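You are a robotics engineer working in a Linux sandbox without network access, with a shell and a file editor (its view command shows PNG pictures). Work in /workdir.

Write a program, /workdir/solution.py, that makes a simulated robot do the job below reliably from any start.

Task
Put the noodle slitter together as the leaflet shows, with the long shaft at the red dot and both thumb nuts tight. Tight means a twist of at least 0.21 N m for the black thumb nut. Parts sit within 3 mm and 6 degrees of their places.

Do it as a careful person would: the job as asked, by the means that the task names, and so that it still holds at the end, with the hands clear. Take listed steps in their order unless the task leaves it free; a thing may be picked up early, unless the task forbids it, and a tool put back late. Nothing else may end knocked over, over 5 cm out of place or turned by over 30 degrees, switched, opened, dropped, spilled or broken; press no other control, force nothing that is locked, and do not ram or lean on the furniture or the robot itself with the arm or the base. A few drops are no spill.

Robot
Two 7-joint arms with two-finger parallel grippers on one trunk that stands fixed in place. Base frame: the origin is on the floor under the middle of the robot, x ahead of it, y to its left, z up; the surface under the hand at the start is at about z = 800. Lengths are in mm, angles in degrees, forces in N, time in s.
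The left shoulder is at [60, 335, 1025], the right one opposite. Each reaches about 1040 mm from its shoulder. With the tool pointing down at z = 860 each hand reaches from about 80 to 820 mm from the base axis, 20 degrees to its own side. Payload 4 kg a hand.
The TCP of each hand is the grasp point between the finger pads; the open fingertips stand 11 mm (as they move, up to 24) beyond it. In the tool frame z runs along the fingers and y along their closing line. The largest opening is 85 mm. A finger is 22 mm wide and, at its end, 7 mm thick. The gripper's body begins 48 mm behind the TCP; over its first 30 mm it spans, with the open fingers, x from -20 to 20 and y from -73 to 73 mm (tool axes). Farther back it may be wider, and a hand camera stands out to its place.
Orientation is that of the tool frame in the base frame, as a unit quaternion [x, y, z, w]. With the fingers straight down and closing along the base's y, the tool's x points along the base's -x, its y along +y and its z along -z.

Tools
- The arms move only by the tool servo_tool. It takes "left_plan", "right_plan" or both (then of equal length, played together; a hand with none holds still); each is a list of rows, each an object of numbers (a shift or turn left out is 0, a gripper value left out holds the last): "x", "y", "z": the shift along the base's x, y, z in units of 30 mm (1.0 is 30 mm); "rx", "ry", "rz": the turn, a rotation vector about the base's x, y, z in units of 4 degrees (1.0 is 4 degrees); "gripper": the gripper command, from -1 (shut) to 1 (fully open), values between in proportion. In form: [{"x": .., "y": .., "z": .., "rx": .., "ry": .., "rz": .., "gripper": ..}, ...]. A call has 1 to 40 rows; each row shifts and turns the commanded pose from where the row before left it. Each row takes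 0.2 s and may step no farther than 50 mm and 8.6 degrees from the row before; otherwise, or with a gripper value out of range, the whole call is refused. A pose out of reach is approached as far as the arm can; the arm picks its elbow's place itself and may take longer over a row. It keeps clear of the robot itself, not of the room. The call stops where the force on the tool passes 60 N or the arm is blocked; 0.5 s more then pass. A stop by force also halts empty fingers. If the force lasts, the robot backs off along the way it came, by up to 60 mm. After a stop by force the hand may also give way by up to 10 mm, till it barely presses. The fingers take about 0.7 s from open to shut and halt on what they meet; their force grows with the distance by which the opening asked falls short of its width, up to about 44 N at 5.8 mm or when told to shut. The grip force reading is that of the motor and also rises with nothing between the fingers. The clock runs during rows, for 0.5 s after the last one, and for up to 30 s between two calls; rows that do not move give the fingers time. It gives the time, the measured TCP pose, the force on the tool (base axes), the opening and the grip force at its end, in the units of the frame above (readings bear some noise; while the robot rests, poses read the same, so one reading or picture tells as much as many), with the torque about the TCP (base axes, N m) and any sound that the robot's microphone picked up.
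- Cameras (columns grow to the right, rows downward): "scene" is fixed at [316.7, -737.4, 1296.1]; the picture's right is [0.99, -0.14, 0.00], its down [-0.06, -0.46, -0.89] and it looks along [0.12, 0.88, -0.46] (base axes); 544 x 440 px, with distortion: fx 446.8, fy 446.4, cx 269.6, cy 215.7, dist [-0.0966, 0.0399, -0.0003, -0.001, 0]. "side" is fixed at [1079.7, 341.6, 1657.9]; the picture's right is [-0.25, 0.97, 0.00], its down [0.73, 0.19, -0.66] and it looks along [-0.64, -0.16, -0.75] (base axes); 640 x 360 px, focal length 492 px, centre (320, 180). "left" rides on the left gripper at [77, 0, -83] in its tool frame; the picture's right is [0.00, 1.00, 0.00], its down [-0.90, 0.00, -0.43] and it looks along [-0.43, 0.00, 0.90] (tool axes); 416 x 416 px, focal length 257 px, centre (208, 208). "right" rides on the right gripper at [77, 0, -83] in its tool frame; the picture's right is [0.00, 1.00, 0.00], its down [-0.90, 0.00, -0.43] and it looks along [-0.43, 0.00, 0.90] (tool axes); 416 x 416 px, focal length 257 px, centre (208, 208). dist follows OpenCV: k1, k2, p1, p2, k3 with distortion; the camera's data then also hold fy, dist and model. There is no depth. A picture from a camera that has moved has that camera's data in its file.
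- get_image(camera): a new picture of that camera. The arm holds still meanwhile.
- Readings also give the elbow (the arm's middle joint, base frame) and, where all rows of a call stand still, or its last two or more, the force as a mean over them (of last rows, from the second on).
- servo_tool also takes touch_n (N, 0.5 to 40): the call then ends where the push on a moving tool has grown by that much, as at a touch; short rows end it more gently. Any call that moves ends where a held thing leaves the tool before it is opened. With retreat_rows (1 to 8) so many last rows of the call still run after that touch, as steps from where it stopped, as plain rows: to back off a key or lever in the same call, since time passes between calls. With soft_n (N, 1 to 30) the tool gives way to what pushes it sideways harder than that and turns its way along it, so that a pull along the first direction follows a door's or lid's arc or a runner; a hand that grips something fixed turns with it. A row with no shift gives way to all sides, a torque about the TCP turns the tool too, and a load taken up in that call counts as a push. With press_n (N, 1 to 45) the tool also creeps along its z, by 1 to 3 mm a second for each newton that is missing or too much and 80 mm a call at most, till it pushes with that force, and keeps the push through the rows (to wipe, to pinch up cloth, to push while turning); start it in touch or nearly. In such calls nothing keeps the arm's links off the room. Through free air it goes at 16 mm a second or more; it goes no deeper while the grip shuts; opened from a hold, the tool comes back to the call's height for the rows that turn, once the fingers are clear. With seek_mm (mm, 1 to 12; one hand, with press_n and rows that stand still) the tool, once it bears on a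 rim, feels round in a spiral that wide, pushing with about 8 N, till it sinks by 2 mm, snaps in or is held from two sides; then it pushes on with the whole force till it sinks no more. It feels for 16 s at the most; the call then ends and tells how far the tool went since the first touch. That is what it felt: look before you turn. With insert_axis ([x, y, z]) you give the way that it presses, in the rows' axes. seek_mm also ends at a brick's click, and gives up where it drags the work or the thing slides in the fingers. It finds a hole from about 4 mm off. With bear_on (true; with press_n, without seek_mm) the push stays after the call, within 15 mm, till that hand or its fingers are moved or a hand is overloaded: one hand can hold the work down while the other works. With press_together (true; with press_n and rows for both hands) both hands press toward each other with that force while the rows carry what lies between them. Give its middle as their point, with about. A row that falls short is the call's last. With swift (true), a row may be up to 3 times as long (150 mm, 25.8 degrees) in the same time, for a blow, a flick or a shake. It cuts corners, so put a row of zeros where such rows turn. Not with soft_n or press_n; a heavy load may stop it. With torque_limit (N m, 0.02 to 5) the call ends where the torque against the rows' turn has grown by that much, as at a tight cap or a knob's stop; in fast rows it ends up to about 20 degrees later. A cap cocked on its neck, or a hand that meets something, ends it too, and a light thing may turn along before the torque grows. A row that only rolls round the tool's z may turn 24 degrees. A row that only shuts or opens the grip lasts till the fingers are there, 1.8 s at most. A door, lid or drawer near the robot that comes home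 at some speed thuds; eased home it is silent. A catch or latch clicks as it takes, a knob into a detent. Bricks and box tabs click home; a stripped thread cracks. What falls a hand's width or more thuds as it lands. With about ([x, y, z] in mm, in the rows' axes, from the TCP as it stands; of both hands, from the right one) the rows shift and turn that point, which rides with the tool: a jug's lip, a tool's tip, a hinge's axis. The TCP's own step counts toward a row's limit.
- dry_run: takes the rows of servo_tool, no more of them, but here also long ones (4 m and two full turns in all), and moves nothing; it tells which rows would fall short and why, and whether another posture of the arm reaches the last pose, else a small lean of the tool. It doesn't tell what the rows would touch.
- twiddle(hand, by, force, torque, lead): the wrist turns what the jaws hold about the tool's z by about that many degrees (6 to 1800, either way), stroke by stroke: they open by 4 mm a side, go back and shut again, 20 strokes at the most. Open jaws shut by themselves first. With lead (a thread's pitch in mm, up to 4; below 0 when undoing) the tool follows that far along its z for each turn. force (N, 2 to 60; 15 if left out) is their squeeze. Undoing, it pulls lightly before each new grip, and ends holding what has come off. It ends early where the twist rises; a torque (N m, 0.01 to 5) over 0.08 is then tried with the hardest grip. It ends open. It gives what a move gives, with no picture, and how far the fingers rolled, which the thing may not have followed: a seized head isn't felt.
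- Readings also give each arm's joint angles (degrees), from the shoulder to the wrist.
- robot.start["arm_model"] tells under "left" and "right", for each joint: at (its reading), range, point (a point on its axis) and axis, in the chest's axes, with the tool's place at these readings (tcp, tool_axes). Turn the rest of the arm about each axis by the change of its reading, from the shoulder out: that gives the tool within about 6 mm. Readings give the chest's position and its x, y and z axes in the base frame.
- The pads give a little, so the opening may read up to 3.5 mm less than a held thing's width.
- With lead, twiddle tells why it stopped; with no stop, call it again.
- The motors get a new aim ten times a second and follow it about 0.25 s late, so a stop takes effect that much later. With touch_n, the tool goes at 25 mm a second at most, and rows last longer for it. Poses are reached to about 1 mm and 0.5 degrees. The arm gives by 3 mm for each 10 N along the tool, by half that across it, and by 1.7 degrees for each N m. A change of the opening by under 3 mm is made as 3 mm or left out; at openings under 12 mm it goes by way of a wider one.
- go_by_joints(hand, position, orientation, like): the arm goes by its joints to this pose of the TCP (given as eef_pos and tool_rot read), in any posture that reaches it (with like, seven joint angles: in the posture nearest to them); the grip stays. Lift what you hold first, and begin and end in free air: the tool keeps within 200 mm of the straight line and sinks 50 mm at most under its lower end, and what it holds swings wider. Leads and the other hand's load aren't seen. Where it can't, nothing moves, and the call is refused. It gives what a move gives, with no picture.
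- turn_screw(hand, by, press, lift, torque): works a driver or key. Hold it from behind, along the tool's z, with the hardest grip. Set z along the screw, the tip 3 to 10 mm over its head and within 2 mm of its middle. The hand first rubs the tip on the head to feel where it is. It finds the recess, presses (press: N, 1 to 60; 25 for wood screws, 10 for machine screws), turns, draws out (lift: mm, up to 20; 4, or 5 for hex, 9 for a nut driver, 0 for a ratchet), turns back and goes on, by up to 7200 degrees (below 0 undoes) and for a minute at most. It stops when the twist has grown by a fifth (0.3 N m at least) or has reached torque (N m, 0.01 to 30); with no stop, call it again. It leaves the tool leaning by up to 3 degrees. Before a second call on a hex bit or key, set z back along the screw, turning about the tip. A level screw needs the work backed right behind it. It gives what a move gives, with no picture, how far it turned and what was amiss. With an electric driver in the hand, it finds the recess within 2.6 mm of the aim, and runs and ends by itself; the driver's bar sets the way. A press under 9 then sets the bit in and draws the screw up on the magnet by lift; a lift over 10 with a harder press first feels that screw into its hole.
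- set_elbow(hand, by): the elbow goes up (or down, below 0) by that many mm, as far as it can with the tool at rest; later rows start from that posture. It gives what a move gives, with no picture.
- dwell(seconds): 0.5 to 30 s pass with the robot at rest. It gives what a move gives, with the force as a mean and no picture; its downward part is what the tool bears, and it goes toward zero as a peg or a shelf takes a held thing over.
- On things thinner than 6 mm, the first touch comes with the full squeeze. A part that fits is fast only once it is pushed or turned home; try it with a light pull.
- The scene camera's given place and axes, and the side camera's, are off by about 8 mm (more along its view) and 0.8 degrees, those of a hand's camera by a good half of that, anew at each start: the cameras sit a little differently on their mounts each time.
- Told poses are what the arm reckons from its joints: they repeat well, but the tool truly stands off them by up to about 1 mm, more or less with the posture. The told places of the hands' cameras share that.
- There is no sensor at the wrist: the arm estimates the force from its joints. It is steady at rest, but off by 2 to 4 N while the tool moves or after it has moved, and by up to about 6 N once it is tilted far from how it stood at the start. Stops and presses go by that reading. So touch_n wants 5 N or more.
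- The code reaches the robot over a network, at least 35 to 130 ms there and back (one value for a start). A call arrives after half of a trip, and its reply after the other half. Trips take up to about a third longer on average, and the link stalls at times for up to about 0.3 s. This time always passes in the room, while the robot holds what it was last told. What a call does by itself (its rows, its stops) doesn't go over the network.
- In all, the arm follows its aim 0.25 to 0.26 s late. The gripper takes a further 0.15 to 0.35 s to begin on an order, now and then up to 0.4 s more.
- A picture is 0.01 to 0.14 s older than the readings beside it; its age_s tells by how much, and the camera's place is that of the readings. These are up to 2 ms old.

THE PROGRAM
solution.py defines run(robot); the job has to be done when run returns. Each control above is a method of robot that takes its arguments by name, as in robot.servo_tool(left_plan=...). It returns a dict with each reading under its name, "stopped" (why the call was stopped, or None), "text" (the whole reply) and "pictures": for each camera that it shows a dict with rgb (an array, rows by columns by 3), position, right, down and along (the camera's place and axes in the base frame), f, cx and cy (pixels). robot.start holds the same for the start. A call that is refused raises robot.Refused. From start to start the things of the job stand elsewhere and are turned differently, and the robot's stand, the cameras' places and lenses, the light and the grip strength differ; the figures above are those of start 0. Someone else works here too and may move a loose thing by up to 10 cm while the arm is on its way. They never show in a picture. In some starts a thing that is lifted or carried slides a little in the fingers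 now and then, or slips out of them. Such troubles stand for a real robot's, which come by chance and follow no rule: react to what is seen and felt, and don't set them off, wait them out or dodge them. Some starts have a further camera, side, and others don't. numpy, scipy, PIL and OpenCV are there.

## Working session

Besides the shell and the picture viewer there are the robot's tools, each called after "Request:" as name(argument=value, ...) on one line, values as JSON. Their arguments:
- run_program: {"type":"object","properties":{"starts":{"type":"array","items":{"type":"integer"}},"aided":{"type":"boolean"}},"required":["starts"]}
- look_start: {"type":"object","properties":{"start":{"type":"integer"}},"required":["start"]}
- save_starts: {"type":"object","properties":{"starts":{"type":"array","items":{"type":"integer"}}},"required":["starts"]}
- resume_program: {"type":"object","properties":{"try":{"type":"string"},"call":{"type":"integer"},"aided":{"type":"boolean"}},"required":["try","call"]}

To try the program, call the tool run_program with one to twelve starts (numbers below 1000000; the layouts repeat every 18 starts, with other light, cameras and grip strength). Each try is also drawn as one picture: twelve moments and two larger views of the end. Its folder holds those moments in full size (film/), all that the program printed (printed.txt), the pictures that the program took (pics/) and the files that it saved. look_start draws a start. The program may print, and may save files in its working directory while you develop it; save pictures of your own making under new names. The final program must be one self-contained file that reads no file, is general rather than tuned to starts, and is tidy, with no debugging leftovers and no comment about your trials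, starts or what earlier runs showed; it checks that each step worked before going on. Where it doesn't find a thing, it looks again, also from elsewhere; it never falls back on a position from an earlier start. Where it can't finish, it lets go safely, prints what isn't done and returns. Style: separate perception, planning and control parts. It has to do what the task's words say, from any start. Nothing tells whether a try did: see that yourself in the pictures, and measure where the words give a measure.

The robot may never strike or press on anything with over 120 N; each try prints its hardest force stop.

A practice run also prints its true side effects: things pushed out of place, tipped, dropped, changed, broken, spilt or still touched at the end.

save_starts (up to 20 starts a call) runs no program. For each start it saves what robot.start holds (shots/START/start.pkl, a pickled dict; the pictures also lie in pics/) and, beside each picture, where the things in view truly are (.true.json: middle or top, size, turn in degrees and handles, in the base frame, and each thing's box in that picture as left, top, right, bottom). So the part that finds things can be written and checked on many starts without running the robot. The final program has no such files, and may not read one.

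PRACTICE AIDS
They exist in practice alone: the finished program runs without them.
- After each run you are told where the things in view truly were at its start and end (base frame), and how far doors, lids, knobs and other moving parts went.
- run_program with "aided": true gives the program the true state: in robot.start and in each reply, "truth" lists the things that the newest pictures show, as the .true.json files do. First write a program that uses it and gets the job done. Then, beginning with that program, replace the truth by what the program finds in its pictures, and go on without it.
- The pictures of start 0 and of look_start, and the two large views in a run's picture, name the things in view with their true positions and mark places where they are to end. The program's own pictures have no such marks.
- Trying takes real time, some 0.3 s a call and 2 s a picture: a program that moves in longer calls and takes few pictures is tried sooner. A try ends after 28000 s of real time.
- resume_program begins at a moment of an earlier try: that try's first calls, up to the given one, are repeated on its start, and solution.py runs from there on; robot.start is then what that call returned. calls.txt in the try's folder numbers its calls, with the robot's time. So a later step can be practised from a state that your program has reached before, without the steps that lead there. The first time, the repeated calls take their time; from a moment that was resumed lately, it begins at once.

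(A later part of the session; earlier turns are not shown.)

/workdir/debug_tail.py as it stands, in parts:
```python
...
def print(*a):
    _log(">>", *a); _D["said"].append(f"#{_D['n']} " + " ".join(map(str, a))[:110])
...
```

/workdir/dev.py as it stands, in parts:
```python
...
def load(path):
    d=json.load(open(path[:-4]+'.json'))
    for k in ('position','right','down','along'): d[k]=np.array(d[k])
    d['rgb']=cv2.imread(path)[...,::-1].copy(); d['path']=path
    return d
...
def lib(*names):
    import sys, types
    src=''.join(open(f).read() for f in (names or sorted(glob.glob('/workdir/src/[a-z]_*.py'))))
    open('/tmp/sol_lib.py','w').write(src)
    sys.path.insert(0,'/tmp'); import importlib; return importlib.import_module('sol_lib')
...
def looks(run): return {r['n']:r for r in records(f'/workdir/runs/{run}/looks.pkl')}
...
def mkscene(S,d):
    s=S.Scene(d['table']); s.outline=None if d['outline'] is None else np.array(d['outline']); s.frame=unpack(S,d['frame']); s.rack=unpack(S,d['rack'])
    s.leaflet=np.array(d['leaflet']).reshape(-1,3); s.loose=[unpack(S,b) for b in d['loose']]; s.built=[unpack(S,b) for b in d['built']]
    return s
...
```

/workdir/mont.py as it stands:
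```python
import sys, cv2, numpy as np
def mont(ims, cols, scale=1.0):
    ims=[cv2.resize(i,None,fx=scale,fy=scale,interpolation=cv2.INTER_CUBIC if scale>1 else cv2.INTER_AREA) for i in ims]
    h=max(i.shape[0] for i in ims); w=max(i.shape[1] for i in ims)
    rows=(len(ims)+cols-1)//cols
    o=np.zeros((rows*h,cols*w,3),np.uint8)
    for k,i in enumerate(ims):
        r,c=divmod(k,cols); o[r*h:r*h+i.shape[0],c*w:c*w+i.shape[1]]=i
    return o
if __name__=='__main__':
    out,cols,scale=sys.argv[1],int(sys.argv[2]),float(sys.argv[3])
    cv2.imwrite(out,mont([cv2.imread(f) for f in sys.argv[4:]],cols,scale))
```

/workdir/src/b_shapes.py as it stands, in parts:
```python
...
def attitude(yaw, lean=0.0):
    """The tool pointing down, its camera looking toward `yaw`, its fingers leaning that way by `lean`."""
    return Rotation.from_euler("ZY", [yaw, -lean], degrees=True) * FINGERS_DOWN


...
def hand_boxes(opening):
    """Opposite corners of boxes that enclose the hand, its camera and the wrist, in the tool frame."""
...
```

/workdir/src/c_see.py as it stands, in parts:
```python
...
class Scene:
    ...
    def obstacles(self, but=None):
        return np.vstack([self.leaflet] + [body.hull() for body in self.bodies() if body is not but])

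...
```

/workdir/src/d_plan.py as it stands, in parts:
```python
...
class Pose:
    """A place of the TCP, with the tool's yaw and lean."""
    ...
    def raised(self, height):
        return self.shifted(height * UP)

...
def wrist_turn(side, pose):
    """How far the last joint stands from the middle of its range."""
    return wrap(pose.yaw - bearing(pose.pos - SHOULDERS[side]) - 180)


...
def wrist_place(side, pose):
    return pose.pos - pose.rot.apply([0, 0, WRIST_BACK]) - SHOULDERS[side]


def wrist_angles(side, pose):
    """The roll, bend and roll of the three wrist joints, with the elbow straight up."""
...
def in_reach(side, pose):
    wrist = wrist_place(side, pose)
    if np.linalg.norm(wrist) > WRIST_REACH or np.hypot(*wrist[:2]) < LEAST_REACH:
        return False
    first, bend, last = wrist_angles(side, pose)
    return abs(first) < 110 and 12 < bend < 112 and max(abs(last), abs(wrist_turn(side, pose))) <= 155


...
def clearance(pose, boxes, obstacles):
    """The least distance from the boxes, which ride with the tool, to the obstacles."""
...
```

```bash
cd /workdir; for s in 37 38 39; do echo == $s; grep -v "untwist\|fit#\|stock\|grip\|touch_n" runs/017_start$s/log.txt | cut -c1-330 | head -${N:-34}; done
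```

```text
== 37
== call 42 DROPTEST bush
  release bush at [ -15.46 -129.81   73.15]
DROP bush 52 [555.    35.   799.54]
STRAY bush 80 [537.0, 19.0, 809.0] views [74, 76, 78, 80] 0.86 [537.32  19.57 808.54] tilt 180 to 0  [(180, 0.86), (0, 0.69), (70, 0.66), (90, 0.6)]
STRAY bush 89 [537.0, 20.0, 809.0] views [83, 85, 87, 89] 0.88 [537.17  19.52 808.54] tilt 180 to -0  [(180, 0.88), (0, 0.67), (70, 0.63), (90, 0.59)]
  RIGHTING bush tilt 180: Righting(side='left', grasp=Pose(pos=array([537.17,  12.88, 826.78]), yaw=np.float64(90.0), lean=np.float64(36.0)), hold=(0, 0, 13.5), width=26.0, tilt=np.float64(-90.0))
>> trouble bush the left arm does not get there
STRAY bush 125 [538.0, 20.0, 809.0] views [119, 121, 123, 125] 0.87 [537.39  19.65 808.54] tilt 180 to -0  [(180, 0.87), (0, 0.69), (70, 0.67), (90, 0.62)]
STRAY bush 134 [537.0, 20.0, 809.0] views [128, 130, 132, 134] 0.89 [537.13  19.47 808.54] tilt 180 to -0  [(180, 0.89), (0, 0.67), (70, 0.63), (90, 0.6)]
  RIGHTING bush tilt 180: Righting(side='left', grasp=Pose(pos=array([537.13,  12.84, 826.78]), yaw=np.float64(90.0), lean=np.float64(36.0)), hold=(0, 0, 13.5), width=26.0, tilt=np.float64(-90.0))
>> trouble bush the left arm does not get there
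== call 138 DROPTEST nut
  release nut at [-179.14 -105.98   85.31]
DROP nut 148 [390.    50.   799.54]
STRAY bush 178 [538.0, 20.0, 809.0] views [172, 174, 176, 178] 0.86 [537.25  19.69 808.54] tilt 180 to 0  [(180, 0.86), (0, 0.69), (70, 0.68), (90, 0.61)]
STRAY bush 187 [537.0, 20.0, 809.0] views [181, 183, 185, 187] 0.89 [537.13  19.57 808.54] tilt 180 to 0  [(180, 0.89), (0, 0.67), (70, 0.63), (90, 0.58)]
  RIGHTING bush tilt 180: Righting(side='left', grasp=Pose(pos=array([542.88,  22.89, 826.78]), yaw=np.float64(210.0), lean=np.float64(36.0)), hold=(0, 0, 13.5), width=26.0, tilt=np.float64(-90.0))
  release bush at [ -32.01 -144.1    16.22]
  #197 SET DOWN bush [543.72  27.51 812.12] tilt 90 lean -54
STRAY bush 205 [544.0, 28.0, 812.0] views [199, 201, 203, 205] 0.88 [544.14  27.11 812.24] tilt 90 to 60  [(90, 0.88), (0, 0.71), (70, 0.69), (180, 0.63)]
STRAY bush 214 [544.0, 27.0, 812.0] views [208, 210, 212, 214] 0.85 [543.79  27.1  812.24] tilt 90 to 60  [(90, 0.85), (0, 0.65), (70, 0.61), (180, 0.53)]
>> trouble nut there is no way to take up the fallen bush
STRAY bush 242 [546.0, 30.0, 809.0] views [236, 238, 240, 242] 0.85 [544.37  27.47 812.24] tilt 90 to 60  [(90, 0.85), (0, 0.7), (70, 0.67), (180, 0.61)]
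STRAY bush 252 [544.0, 27.0, 812.0] views [246, 248, 250, 252] 0.85 [543.97  27.21 812.24] tilt 90 to 60  [(90, 0.85), (0, 0.64), (70, 0.59), (180, 0.53)]
>> trouble nut there is no way to take up the fallen bush
== call 252 DROPTEST crank
  release crank at [-76.07 144.72  86.33]
  #260 servo_tool {} pos [466.0, 301.5, 914.3] F [0.5, -1.7, -1.6] Tz -0.19 w 37.4 stop=  heard: thud
DROP crank 262 [480.   305.   799.54]
STRAY bush 292 [546.0, 30.0, 809.0] views [286, 288, 290, 292] 0.86 [544.52  27.28 812.24] tilt 90 to 60  [(90, 0.86), (0, 0.71), (70, 0.67), (180, 0.62)]
STRAY bush 302 [545.0, 27.0, 812.0] views [296, 298, 300, 302] 0.84 [544.    27.25 812.24] tilt 90 to 60  [(90, 0.84), (0, 0.64), (70, 0.62), (180, 0.53)]
>> trouble crank there is no way to take up the fallen bush
STRAY bush 332 [546.0, 30.0, 809.0] views [326, 328, 330, 332] 0.85 [544.41  27.36 812.24] tilt 90 to 60  [(90, 0.85), (0, 0.7), (70, 0.68), (180, 0.61)]
STRAY bush 341 [544.0, 27.0, 812.0] views [335, 337, 339, 341] 0.85 [544.06  27.32 812.24] tilt 90 to 60  [(90, 0.85), (0, 0.64), (70, 0.61), (180, 0.54)]
== 38
== call 42 DROPTEST bush
  release bush at [ 21.91 142.01  83.66]
DROP bush 52 [570.   275.   799.79]
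STRAY bush 82 [571.0, 276.0, 809.0] views [74, 78, 80, 82] 0.84 [570.73 275.84 808.79] tilt 0 to 0  [(0, 0.84), (90, 0.69), (70, 0.66), (180, 0.57)]
STRAY bush 91 [571.0, 276.0, 809.0] views [85, 87, 89, 91] 0.83 [570.53 276.11 808.79] tilt 0 to 0  [(0, 0.83), (90, 0.64), (70, 0.59), (180, 0.55)]
  PLACES [([252.0, 442.0], 1.01), ([778.0, 20.0], 0.35), ([586.0, 418.0], 0.3), ([862.0, 18.0], 0.29), ([472.0, 124.0], 0.2), ([260.0, 292.0], 0.2), ([886.0, 412.0], 0.2)]
STRAY ring 95 [252.0, 442.0, 806.0] views [93, 95] 0.66 [241.28 432.63 805.79] tilt 0 to 0  TRUE [243.0, 433.0, 806.0] foot 800.0 yaw 151.0 tilt 0 [(0, 0.66), (90, 0.42)]
STRAY ring 103 [241.0, 433.0, 806.0] views [97, 99, 101, 103] 0.52 [242.93 433.2  805.79] tilt 0 to 0  TRUE [243.0, 433.0, 806.0] foot 800.0 yaw 151.0 tilt 0 [(0, 0.52), (90, 0.26)]
>> RESULT bush lacking []
== call 103 DROPTEST nut
  release nut at [-197.21   89.59   61.73]
DROP nut 113 [435.   455.   799.79]
STRAY nut 145 [509.0, 492.0, 808.0] views [137, 141, 143, 145] 0.77 [509.22 488.54 814.39] tilt 90 to 93  [(90, 0.77), (40, 0.63), (0, 0.56), (180, 0.46)]
STRAY nut 154 [509.0, 489.0, 814.0] views [148, 150, 152, 154] 0.78 [509.33 488.27 814.39] tilt 90 to 95  [(90, 0.78), (40, 0.62), (0, 0.55), (180, 0.47)]
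>> trouble nut there is no way to take up the fallen nut
STRAY nut 184 [509.0, 492.0, 808.0] views [176, 180, 182, 184] 0.79 [509.38 488.4  814.39] tilt 90 to 94  [(90, 0.79), (40, 0.64), (0, 0.56), (180, 0.47)]
STRAY nut 193 [509.0, 488.0, 814.0] views [187, 189, 191, 193] 0.77 [509.23 488.1  814.39] tilt 90 to 95  [(90, 0.77), (40, 0.61), (0, 0.55), (180, 0.46)]
>> trouble nut there is no way to take up the fallen nut
== call 193 DROPTEST crank
  release crank at [-58.41 144.55  69.89]
DROP crank 203 [540.   350.   799.79]
STRAY nut 233 [509.0, 491.0, 808.0] views [225, 229, 231, 233] 0.79 [509.29 488.59 814.39] tilt 90 to 94  [(90, 0.79), (40, 0.65), (0, 0.57), (180, 0.47)]
STRAY nut 242 [509.0, 489.0, 814.0] views [236, 238, 240, 242] 0.74 [509.48 488.35 814.39] tilt 90 to 99  [(90, 0.74), (40, 0.59), (0, 0.54), (180, 0.46)]
  RIGHTING nut tilt 90: Righting(side='left', grasp=Pose(pos=array([507.74, 499.  , 832.61]), yaw=279.2674062730749, lean=np.float64(36.0)), hold=(0, 0, 10.5), width=30.0, tilt=0.0)
  release nut at [-206.89  143.34    4.65]
  #256 SET DOWN nut [480.05 484.49 807.83] tilt 0 lean -54
STRAY nut 264 [480.0, 484.0, 808.0] views [258, 260, 262, 264] 0.85 [477.28 485.36 807.79] tilt 0 to 0  [(0, 0.85), (40, 0.78), (180, 0.66), (90, 0.62)]
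STRAY nut 273 [477.0, 485.0, 808.0] views [267, 269, 271, 273] 0.85 [477.17 485.27 807.79] tilt 0 to 0  [(0, 0.85), (40, 0.73), (180, 0.61), (90, 0.56)]
  PLACES [([252.0, 442.0], 1.03), ([514.0, 490.0], 0.92), ([644.0, 340.0], 0.73), ([776.0, 18.0], 0.36), ([862.0, 18.0], 0.34), ([592.0, 422.0], 0.3), ([472.0, 126.0], 0.23)]
STRAY short shaft 282 [562.0, 588.0, 860.0] views [276, 278, 280, 282] 0.23 [571.87 534.96 869.42] tilt 30 to -100  TRUE [562.0, 588.0, 861.0] foot 806.0 yaw -77.0 tilt 0 [(30, 0.23), (80, 0.09), (100, 0.09)]
STRAY long shaft 282 [562.0, 588.0, 860.0] views [276, 278, 280, 282] 0.22 [570.99 530.49 876.88] tilt 150 to 80  TRUE [573.0, 539.0, 871.0] foot 806.0 yaw -89.0 tilt 0 [(150, 0.22), (30, 0.2), (50, 0.2), (130, 0.2)]
STRAY ring 282 [562.0, 588.0, 860.0] views [276, 278, 280, 282] 0.21 [555.41 563.81 850.92] tilt 90 to 165  TRUE [364.0, 582.0, 806.0] foot 800.0 yaw 84.0 tilt 0 [(90, 0.21)]
STRAY crank 282 [562.0, 588.0, 860.0] views [276, 278, 280, 282] 0.00 None []
STRAY short shaft 291 [573.0, 539.0, 870.0] views [285, 287, 289, 291] 0.33 [545.71 492.25 805.69] tilt 90 to -78  TRUE [562.0, 588.0, 861.0] foot 806.0 yaw -77.0 tilt 0 [(90, 0.33), (70, 0.18), (110, 0.16)]
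== 39
== call 42 DROPTEST bush
  release bush at [-196.52   74.55   87.85]
  #50 servo_tool {} pos [316.5, -64.3, 917.3] F [1.4, -0.2, 1.1] Tz -0.09 w 41.7 stop=  heard: thud
DROP bush 52 [315.   -85.   799.94]
STRAY bush 80 [296.0, -132.0, 809.0] views [74, 76, 78, 80] 0.87 [ 297.76 -130.59  811.37] tilt 66 to -160  [(70, 0.87), (0, 0.71), (90, 0.67), (180, 0.6)]
STRAY bush 89 [298.0, -131.0, 811.0] views [83, 85, 87, 89] 0.83 [ 297.97 -130.53  811.37] tilt 66 to -160  [(70, 0.83), (0, 0.67), (90, 0.6), (180, 0.56)]
  RIGHTING bush tilt 66: Righting(side='left', grasp=Pose(pos=array([ 284.24, -135.54,  830.01]), yaw=-159.95810784641736, lean=np.float64(-32.0)), hold=(0, 0, 13.5), width=26.0, tilt=0.0)
  release bush at [-197.99   73.51   -0.34]
  #99 SET DOWN bush [315.22 -85.65 808.98] tilt 0 lean 34
STRAY bush 110 [315.0, -86.0, 809.0] views [104, 106, 108, 110] 0.93 [315.   -85.32 808.94] tilt 0 to 0  [(0, 0.93), (90, 0.73), (70, 0.71), (180, 0.65)]
STRAY bush 119 [315.0, -85.0, 809.0] views [113, 115, 117, 119] 0.90 [315.05 -85.2  808.94] tilt 0 to 0  [(0, 0.9), (90, 0.66), (70, 0.62), (180, 0.59)]
  PLACES [([296.0, -130.0], 1.15), ([716.0, -418.0], 0.55), ([704.0, -54.0], 0.5), ([540.0, -430.0], 0.47), ([848.0, 14.0], 0.47), ([778.0, 12.0], 0.44), ([846.0, -74.0], 0.41)]
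>> RESULT bush lacking []
== call 119 DROPTEST nut
  release nut at [ 94.75 138.31  52.88]
DROP nut 129 [315.   215.   799.94]
STRAY nut 163 [313.0, 212.0, 808.0] views [155, 157, 161, 163] 0.92 [313.16 211.51 807.94] tilt 0 to 0  [(0, 0.92), (40, 0.8), (180, 0.68), (90, 0.62)]
STRAY nut 172 [313.0, 212.0, 808.0] views [166, 168, 170, 172] 0.94 [313.18 211.61 807.94] tilt 0 to 0  [(0, 0.94), (40, 0.73), (180, 0.64), (90, 0.55)]
  PLACES [([714.0, -418.0], 0.6), ([540.0, -430.0], 0.53), ([846.0, 14.0], 0.52), ([704.0, -52.0], 0.49), ([848.0, -76.0], 0.44), ([776.0, 10.0], 0.43), ([422.0, 776.0], 0.39)]
>> RESULT nut lacking []
== call 172 DROPTEST crank
  release crank at [213.51 -51.04  80.13]
DROP crank 182 [525.   290.   799.94]
  PLACES [([570.0, 208.0], 1.31), ([540.0, 144.0], 0.64), ([716.0, -418.0], 0.59), ([846.0, -74.0], 0.49), ([706.0, -52.0], 0.48), ([540.0, -430.0], 0.45), ([848.0, 12.0], 0.43)]
STRAY crank 212 [484.0, 576.0, 861.0] views [204, 208, 210, 212] 0.00 None []
STRAY long shaft 212 [484.0, 576.0, 861.0] views [204, 208, 210, 212] 0.25 [482.66 529.02 878.06] tilt 28 to -100  TRUE [488.0, 526.0, 871.0] foot 806.0 yaw -86.0 tilt 0 [(30, 0.25), (150, 0.24), (130, 0.23)]
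STRAY short shaft 212 [484.0, 576.0, 861.0] views [204, 208, 210, 212] 0.00 None []
STRAY crank 221 [488.0, 526.0, 871.0] views [215, 217, 219, 221] 0.00 None []
STRAY long shaft 221 [488.0, 526.0, 871.0] views [215, 217, 219, 221] 0.22 [485.6  521.26 863.82] tilt 129 to 74  TRUE [488.0, 526.0, 871.0] foot 806.0 yaw -86.0 tilt 0 [(130, 0.22), (150, 0.18), (30, 0.17)]
STRAY short shaft 221 [488.0, 526.0, 871.0] views [215, 217, 219, 221] 0.28 [454.64 479.69 805.84] tilt 90 to -86  TRUE [484.0, 576.0, 861.0] foot 806.0 yaw -86.0 tilt 0 [(90, 0.28)]
STRAY crank 230 [570.0, 208.0, 806.0] views [224, 226, 228, 230] 0.74 [545.71 147.18 810.94] tilt 90 to 3  [(90, 0.74), (150, 0.28), (10, 0.24)]
STRAY long shaft 230 [570.0, 208.0, 806.0] views [224, 226, 228, 230] 0.29 [485.62 118.42 812.02] tilt 92 to 79  TRUE [488.0, 526.0, 871.0] foot 806.0 yaw -86.0 tilt 0 [(90, 0.29), (80, 0.28), (120, 0.24), (100, 0.23)]
STRAY short shaft 230 [570.0, 208.0, 806.0] views [224, 226, 228, 230] 0.32 [487.48 126.1  812.36] tilt 91 to 79  TRUE [484.0, 576.0, 861.0] foot 806.0 yaw -86.0 tilt 0 [(90, 0.32), (100, 0.3), (80, 0.26), (150, 0.19)]
STRAY crank 239 [546.0, 147.0, 811.0] views [233, 235, 237, 239] 0.64 [545.94 146.66 810.94] tilt 90 to 3  [(90, 0.64), (150, 0.26), (10, 0.2), (20, 0.12)]
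```

```bash
cd /workdir && grep -n "stock" runs/017_start38/log.txt | cut -c1-250 | head -5; grep -n -B3 -A8 "passed its limit\|row 19" runs/017_start38/log.txt | cut -c1-300 | head -40; grep -n -B6 "does not get there" runs/017_start37/log.txt | cut -c1-200 | head -12
cat > t14.py <<'E'
from dev import *
S=lib()
for run,n,kind,mid,tilt,to in [('017_start37',214,'bush',(543.8,27.1,812.2),90,60),('017_start38',154,'nut',(509.3,488.3,814.4),90,95),('017_start39',239,'crank',(545.9,146.7,810.9),90,3)]:
    sc=mkscene(S,looks(run)[n]['state'])
    for yaw in (to,to+180):
        for lean in (-56,-45,36,45):
            p=S.Pose(np.array(mid)-S.attitude(yaw,lean).apply([0,0,20]),yaw,lean)
            t=90 if yaw==to else -90
            if abs(lean+t)>60: continue
            for side in S.SHOULDERS:
                w=S.wrist_place(side,p)
                print(run[-2:],kind,yaw,lean,side,'far',round(np.linalg.norm(w)),'hor',round(np.hypot(*w[:2])),np.round(S.wrist_angles(side,p)),round(S.wrist_turn(side,p)),S.in_reach(side,p),S.in_reach(side,p.raised(60)),round(S.clearance(p,S.hand_boxes(44),sc.obstacles())))
E
python3 t14.py; python3 - <<'E'
import pickle
d=pickle.load(open('/workdir/shots/0/start.pkl','rb'))
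print([j['range'] for j in d['arm_model']['left']['joints']] if 'joints' in d['arm_model']['left'] else d['arm_model']['left'])
E
```

```text
1:  stock table 796.0 (array([431.02, 238.16, 795.96]), -66.7) (array([576.58, 529.6 , 795.96]), -77.6) 20 built 0 lack {}
4:  stock table 799.8 (array([431.03, 237.9 , 799.79]), -66.6) (array([575.59, 529.23, 799.79]), -77.5) 20 built 0 lack {}
14:  stock table 799.8 (array([430.79, 237.56, 799.79]), -66.6) (array([575.6 , 528.66, 799.79]), -77.5) 19 built 0 lack {'ring': 1}
32:  stock table 799.8 (array([431.02, 237.64, 799.79]), -66.6) (array([575.78, 528.57, 799.79]), -77.5) 19 built 0 lack {'ring': 1}
39:  stock table 799.8 (array([430.91, 237.57, 799.79]), -66.5) (array([575.71, 528.73, 799.79]), -77.5) 20 built 0 lack {}
75-STRAY ring 291 [573.0, 539.0, 870.0] views [285, 287, 289, 291] 0.17 [614.52 548.79 820.95] tilt 70 to -168  TRUE [364.0, 582.0, 806.0] foot 800.0 yaw 84.0 tilt 0 [(70, 0.17)]
76-STRAY crank 291 [573.0, 539.0, 870.0] views [285, 287, 289, 291] 0.25 [544.03 486.15 810.79] tilt 90 to 13  [(90, 0.25), (100, 0.23)]
77-  #297 untwist left load=None [-21.  34.  -9.  89.  11.  53.  35.] -> [-18.  12.   0.  76.   0.  92.   1.]
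78:  #298 servo_tool {} pos [566.5, 498.2, 932.7] F [-0.8, -1.1, 1.9] Tz 0.15 w 86.0 stop=row 19 (left hand): the force on the tool passed its limit at 79 N (the readings are from after the stop)  stops so far: 1, the hardest at 79 N
79:>> trouble crank the left arm was stopped: stopped in row 19 (left hand): the force on the tool passed its limit at 79 N (the readings are from after the stop); the commanded pose is now the measured one
80-  #299 servo_tool {} pos [329.5, -479.5, 1119.8] F [0.3, -0.9, -0.3] Tz -0.13 w 85.1 stop=  stops so far: 1, the hardest at 79 N
81-  #299 grip 85 -> 85.1 pos [ 329.5 -479.5 1119.8]
82-  #300 servo_tool {} pos [566.5, 497.9, 933.1] F [-0.8, -0.7, 3.5] Tz 0.17 w 86.0 stop=  stops so far: 1, the hardest at 79 N
83-  #300 grip 85 -> 86.0 pos [566.5 497.9 933.1]
84-  #301 servo_tool {} pos [329.7, 519.8, 1117.5] F [2.0, -1.3, -1.2] Tz 0.17 w 85.1 stop=  stops so far: 1, the hardest at 79 N
85-  #302 servo_tool {} pos [329.9, -280.0, 1099.3] F [2.0, -0.6, 0.9] Tz -0.22 w 85.1 stop=  stops so far: 1, the hardest at 79 N
86-  #304 servo_tool {} pos [590.3, -279.9, 1099.8] F [-1.0, -0.6, 0.5] Tz 0.01 w 85.1 stop=  stops so far: 1, the hardest at 79 N
87-  #306 servo_tool {} pos [330.4, -479.7, 1120.6] F [0.1, -0.4, 0.0] Tz -0.11 w 85.1 stop=  stops so far: 1, the hardest at 79 N
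13-  #54 grip 59 -> 58.9 pos [551.7  55.8 961.9]
14-  stock table 799.5 (array([563.21, 165.08, 799.54]), 3.0) (array([608.2 , 367.81, 799.54]), -93.0) 20 built 0 lack {}
15-STRAY bush 80 [537.0, 19.0, 809.0] views [74, 76, 78, 80] 0.86 [537.32  19.57 808.54] tilt 180 to 0  [(180, 0.86), (0, 0.69), (70, 0.66), (90, 0.6)]
16-STRAY bush 89 [537.0, 20.0, 809.0] views [83, 85, 87, 89] 0.88 [537.17  19.52 808.54] tilt 180 to -0  [(180, 0.88), (0, 0.67), (70, 0.63), (90, 0.59)]
17-  RIGHTING bush tilt 180: Righting(side='left', grasp=Pose(pos=array([537.17,  12.88, 826.78]), yaw=np.float64(90.0), lean=np.float64(36.0)), hold=(0, 0, 13.5), width=26.0, tilt=np.float64(-90.0))
18-  #92 untwist left load=None [ 40.  58.  15.  31.  -5. 117.  17.] -> [34. 11.  1. 76. -0. 92.  1.]
19:>> trouble bush the left arm does not get there
--
23-  #115 untwist left load=None [132.  23.  93.  96.  -7.  66. -42.] -> [11. 12.  1. 76. -0. 92.  1.]
24-  stock table 799.5 (array([563.47, 165.27, 799.54]), 3.1) (array([608.04, 368.09, 799.54]), -92.9) 20 built 0 lack {}
25-STRAY bush 125 [538.0, 20.0, 809.0] views [119, 121, 123, 125] 0.87 [537.39  19.65 808.54] tilt 180 to -0  [(180, 0.87), (0, 0.69), (70, 0.67), (90, 0.62)]
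26-STRAY bush 134 [537.0, 20.0, 809.0] views [128, 130, 132, 134] 0.89 [537.13  19.47 808.54] tilt 180 to -0  [(180, 0.89), (0, 0.67), (70, 0.63), (90, 0.6)]
37 bush 60 -56 left far 625 hor 624 [-50.  84. 135.] -89 True True 0
37 bush 60 -56 right far 863 hor 862 [-21. 141. 154.] -157 False False 0
37 bush 60 -45 left far 610 hor 610 [-43.  76. 130.] -89 True True 0
37 bush 60 -45 right far 824 hor 824 [-16. 134. 156.] -157 False False 0
37 bush 240 36 left far 600 hor 597 [-37.  70. -55.] 91 True True 0
37 bush 240 36 right far 788 hor 786 [-13. 128. -22.] 23 False False 0
37 bush 240 45 left far 610 hor 610 [-43.  76. -50.] 91 True True 0
37 bush 240 45 right far 824 hor 824 [-16. 134. -24.] 23 False False 0
38 nut 95 -56 left far 602 hor 602 [-39.  90. 146.] -106 True True 0
38 nut 95 -56 right far 1175 hor 1175 [-32. 137. 140.] -147 False False 0
38 nut 95 -45 left far 577 hor 577 [-35.  80. 144.] -105 True True 0
38 nut 95 -45 right far 1139 hor 1139 [-25. 130. 143.] -147 False False 0
38 nut 275 36 left far 557 hor 554 [-31.  72. -40.] 75 True True 0
38 nut 275 36 right far 1106 hor 1104 [-19. 124. -35.] 33 False False 0
38 nut 275 45 left far 577 hor 577 [-35.  80. -36.] 75 True True 0
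38 nut 275 45 right far 1139 hor 1139 [-25. 130. -37.] 33 False False 0
39 crank 3 -56 left far 779 hor 778 [-21. 141. 154.] -157 False False 0
39 crank 3 -56 right far 907 hor 906 [  36.  134. -135.] 139 False False 0
39 crank 3 -45 left far 740 hor 740 [-16. 134. 156.] -156 False False 0
39 crank 3 -45 right far 872 hor 872 [  28.  128. -138.] 139 False False 0
39 crank 183 36 left far 704 hor 702 [-11. 109. -18.] 24 True False 0
39 crank 183 36 right far 840 hor 839 [ 22. 123.  40.] -41 False False 0
39 crank 183 45 left far 740 hor 740 [-16. 134. -24.] 24 False False 0
39 crank 183 45 right far 872 hor 872 [ 28. 128.  42.] -41 False False 0
{'at': [1.59, 7.17, -18.12, 88.85, 2.21, 84.34, 160.21], 'range': [[-175.0, 175.0], [-126.0, 126.0], [-175.0, 175.0], [2.0, 145.0], [-175.0, 175.0], [-117.0, 117.0], [-175.0, 175.0]], 'point': [[60.0, 330.0, -128.4], [60.1, 335.4, 0.0], [86.6, 341.0, 208.7], [110.7, 334.3, 417.7], [303.7, 258.0, 397.4], [402.8, 222.2, 387.0], [402.7, 222.0, 219.5]], 'axis': [[0.0, 0.0, -1.0], [0.0277, 0.9996, 0.0], [0.1247, -0.0035, 0.9922], [0.3348, 0.9415, -0.0388], [0.9363, -0.337, -0.0987], [0.3386, 0.9409, -0.0004], [-0.0001, -0.0004, -1.0]], 'slides': [False, False, False, False, False, False, False], 'tcp': [402.7, 221.9, 77.5], 'tool_axes': [[-1.0, 0.0, 0.0001], [0.0, 1.0, -0.0004], [-0.0001, -0.0004, -1.0]]}
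```

```bash
cd /workdir && grep -n -B9 "right arm does not get there" runs/017_start38/log.txt | cut -c1-220 | head -12; sed -n 1,200p runs/017_start38/log.txt | grep "PLACES" | tail -1
```

```text
94-  stock table 799.8 (array([430.97, 237.63, 799.79]), -66.5) (array([578.25, 531.72, 799.79]), 102.9) 17 built 0 lack {'short shaft': 1, 'long shaft': 1, 'crank': 1}
95-  #319 servo_tool {} pos [330.0, 520.2, 1120.1] F [0.2, -1.9, 0.2] Tz 0.23 w 85.1 stop=  stops so far: 1, the hardest at 79 N
96-  #320 servo_tool {} pos [259.1, 293.8, 989.6] F [1.3, 0.0, 0.4] Tz -0.34 w 85.1 stop=  stops so far: 1, the hardest at 79 N
97-  #322 servo_tool {} pos [251.4, 295.8, 989.9] F [-0.3, 0.3, 0.0] Tz -0.06 w 85.1 stop=  stops so far: 1, the hardest at 79 N
98-  #324 servo_tool {} pos [208.8, 305.7, 989.2] F [0.6, -0.4, -0.6] Tz -0.08 w 85.1 stop=  stops so far: 1, the hardest at 79 N
99-  #325 servo_tool {} pos [128.0, 59.0, 1139.7] F [0.1, 0.1, -0.4] Tz -0.2 w 85.1 stop=  stops so far: 1, the hardest at 79 N
100-  #326 go_by_joints {} pos [128.6, 58.8, 1139.6] F [-0.7, 0.4, -0.6] Tz -0.23 w 85.1 stop=  stops so far: 1, the hardest at 79 N
101-  #326 untwist right load=None [ 67.  58. -44.  30.  37.  99.  -8.] -> [77. 11. -4. 77.  1. 92. -0.]
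102-  #327 servo_tool {} pos [164.9, 272.8, 1074.5] F [0.4, -1.7, -0.9] Tz -0.13 w 85.1 stop=  stops so far: 1, the hardest at 79 N
103:>> trouble crank the right arm does not get there
--
124-  stock table 799.8 (array([430.94, 237.56, 799.79]), -66.5) (array([578.27, 532.02, 799.79]), 102.9) 17 built 0 lack {'short shaft': 1, 'long shaft': 1, 'crank': 1}
  PLACES [([252.0, 442.0], 1.03), ([514.0, 490.0], 0.92), ([644.0, 340.0], 0.73), ([776.0, 18.0], 0.36), ([862.0, 18.0], 0.34), ([592.0, 422.0], 0.3), ([472.0, 126.0], 0.23)]
```

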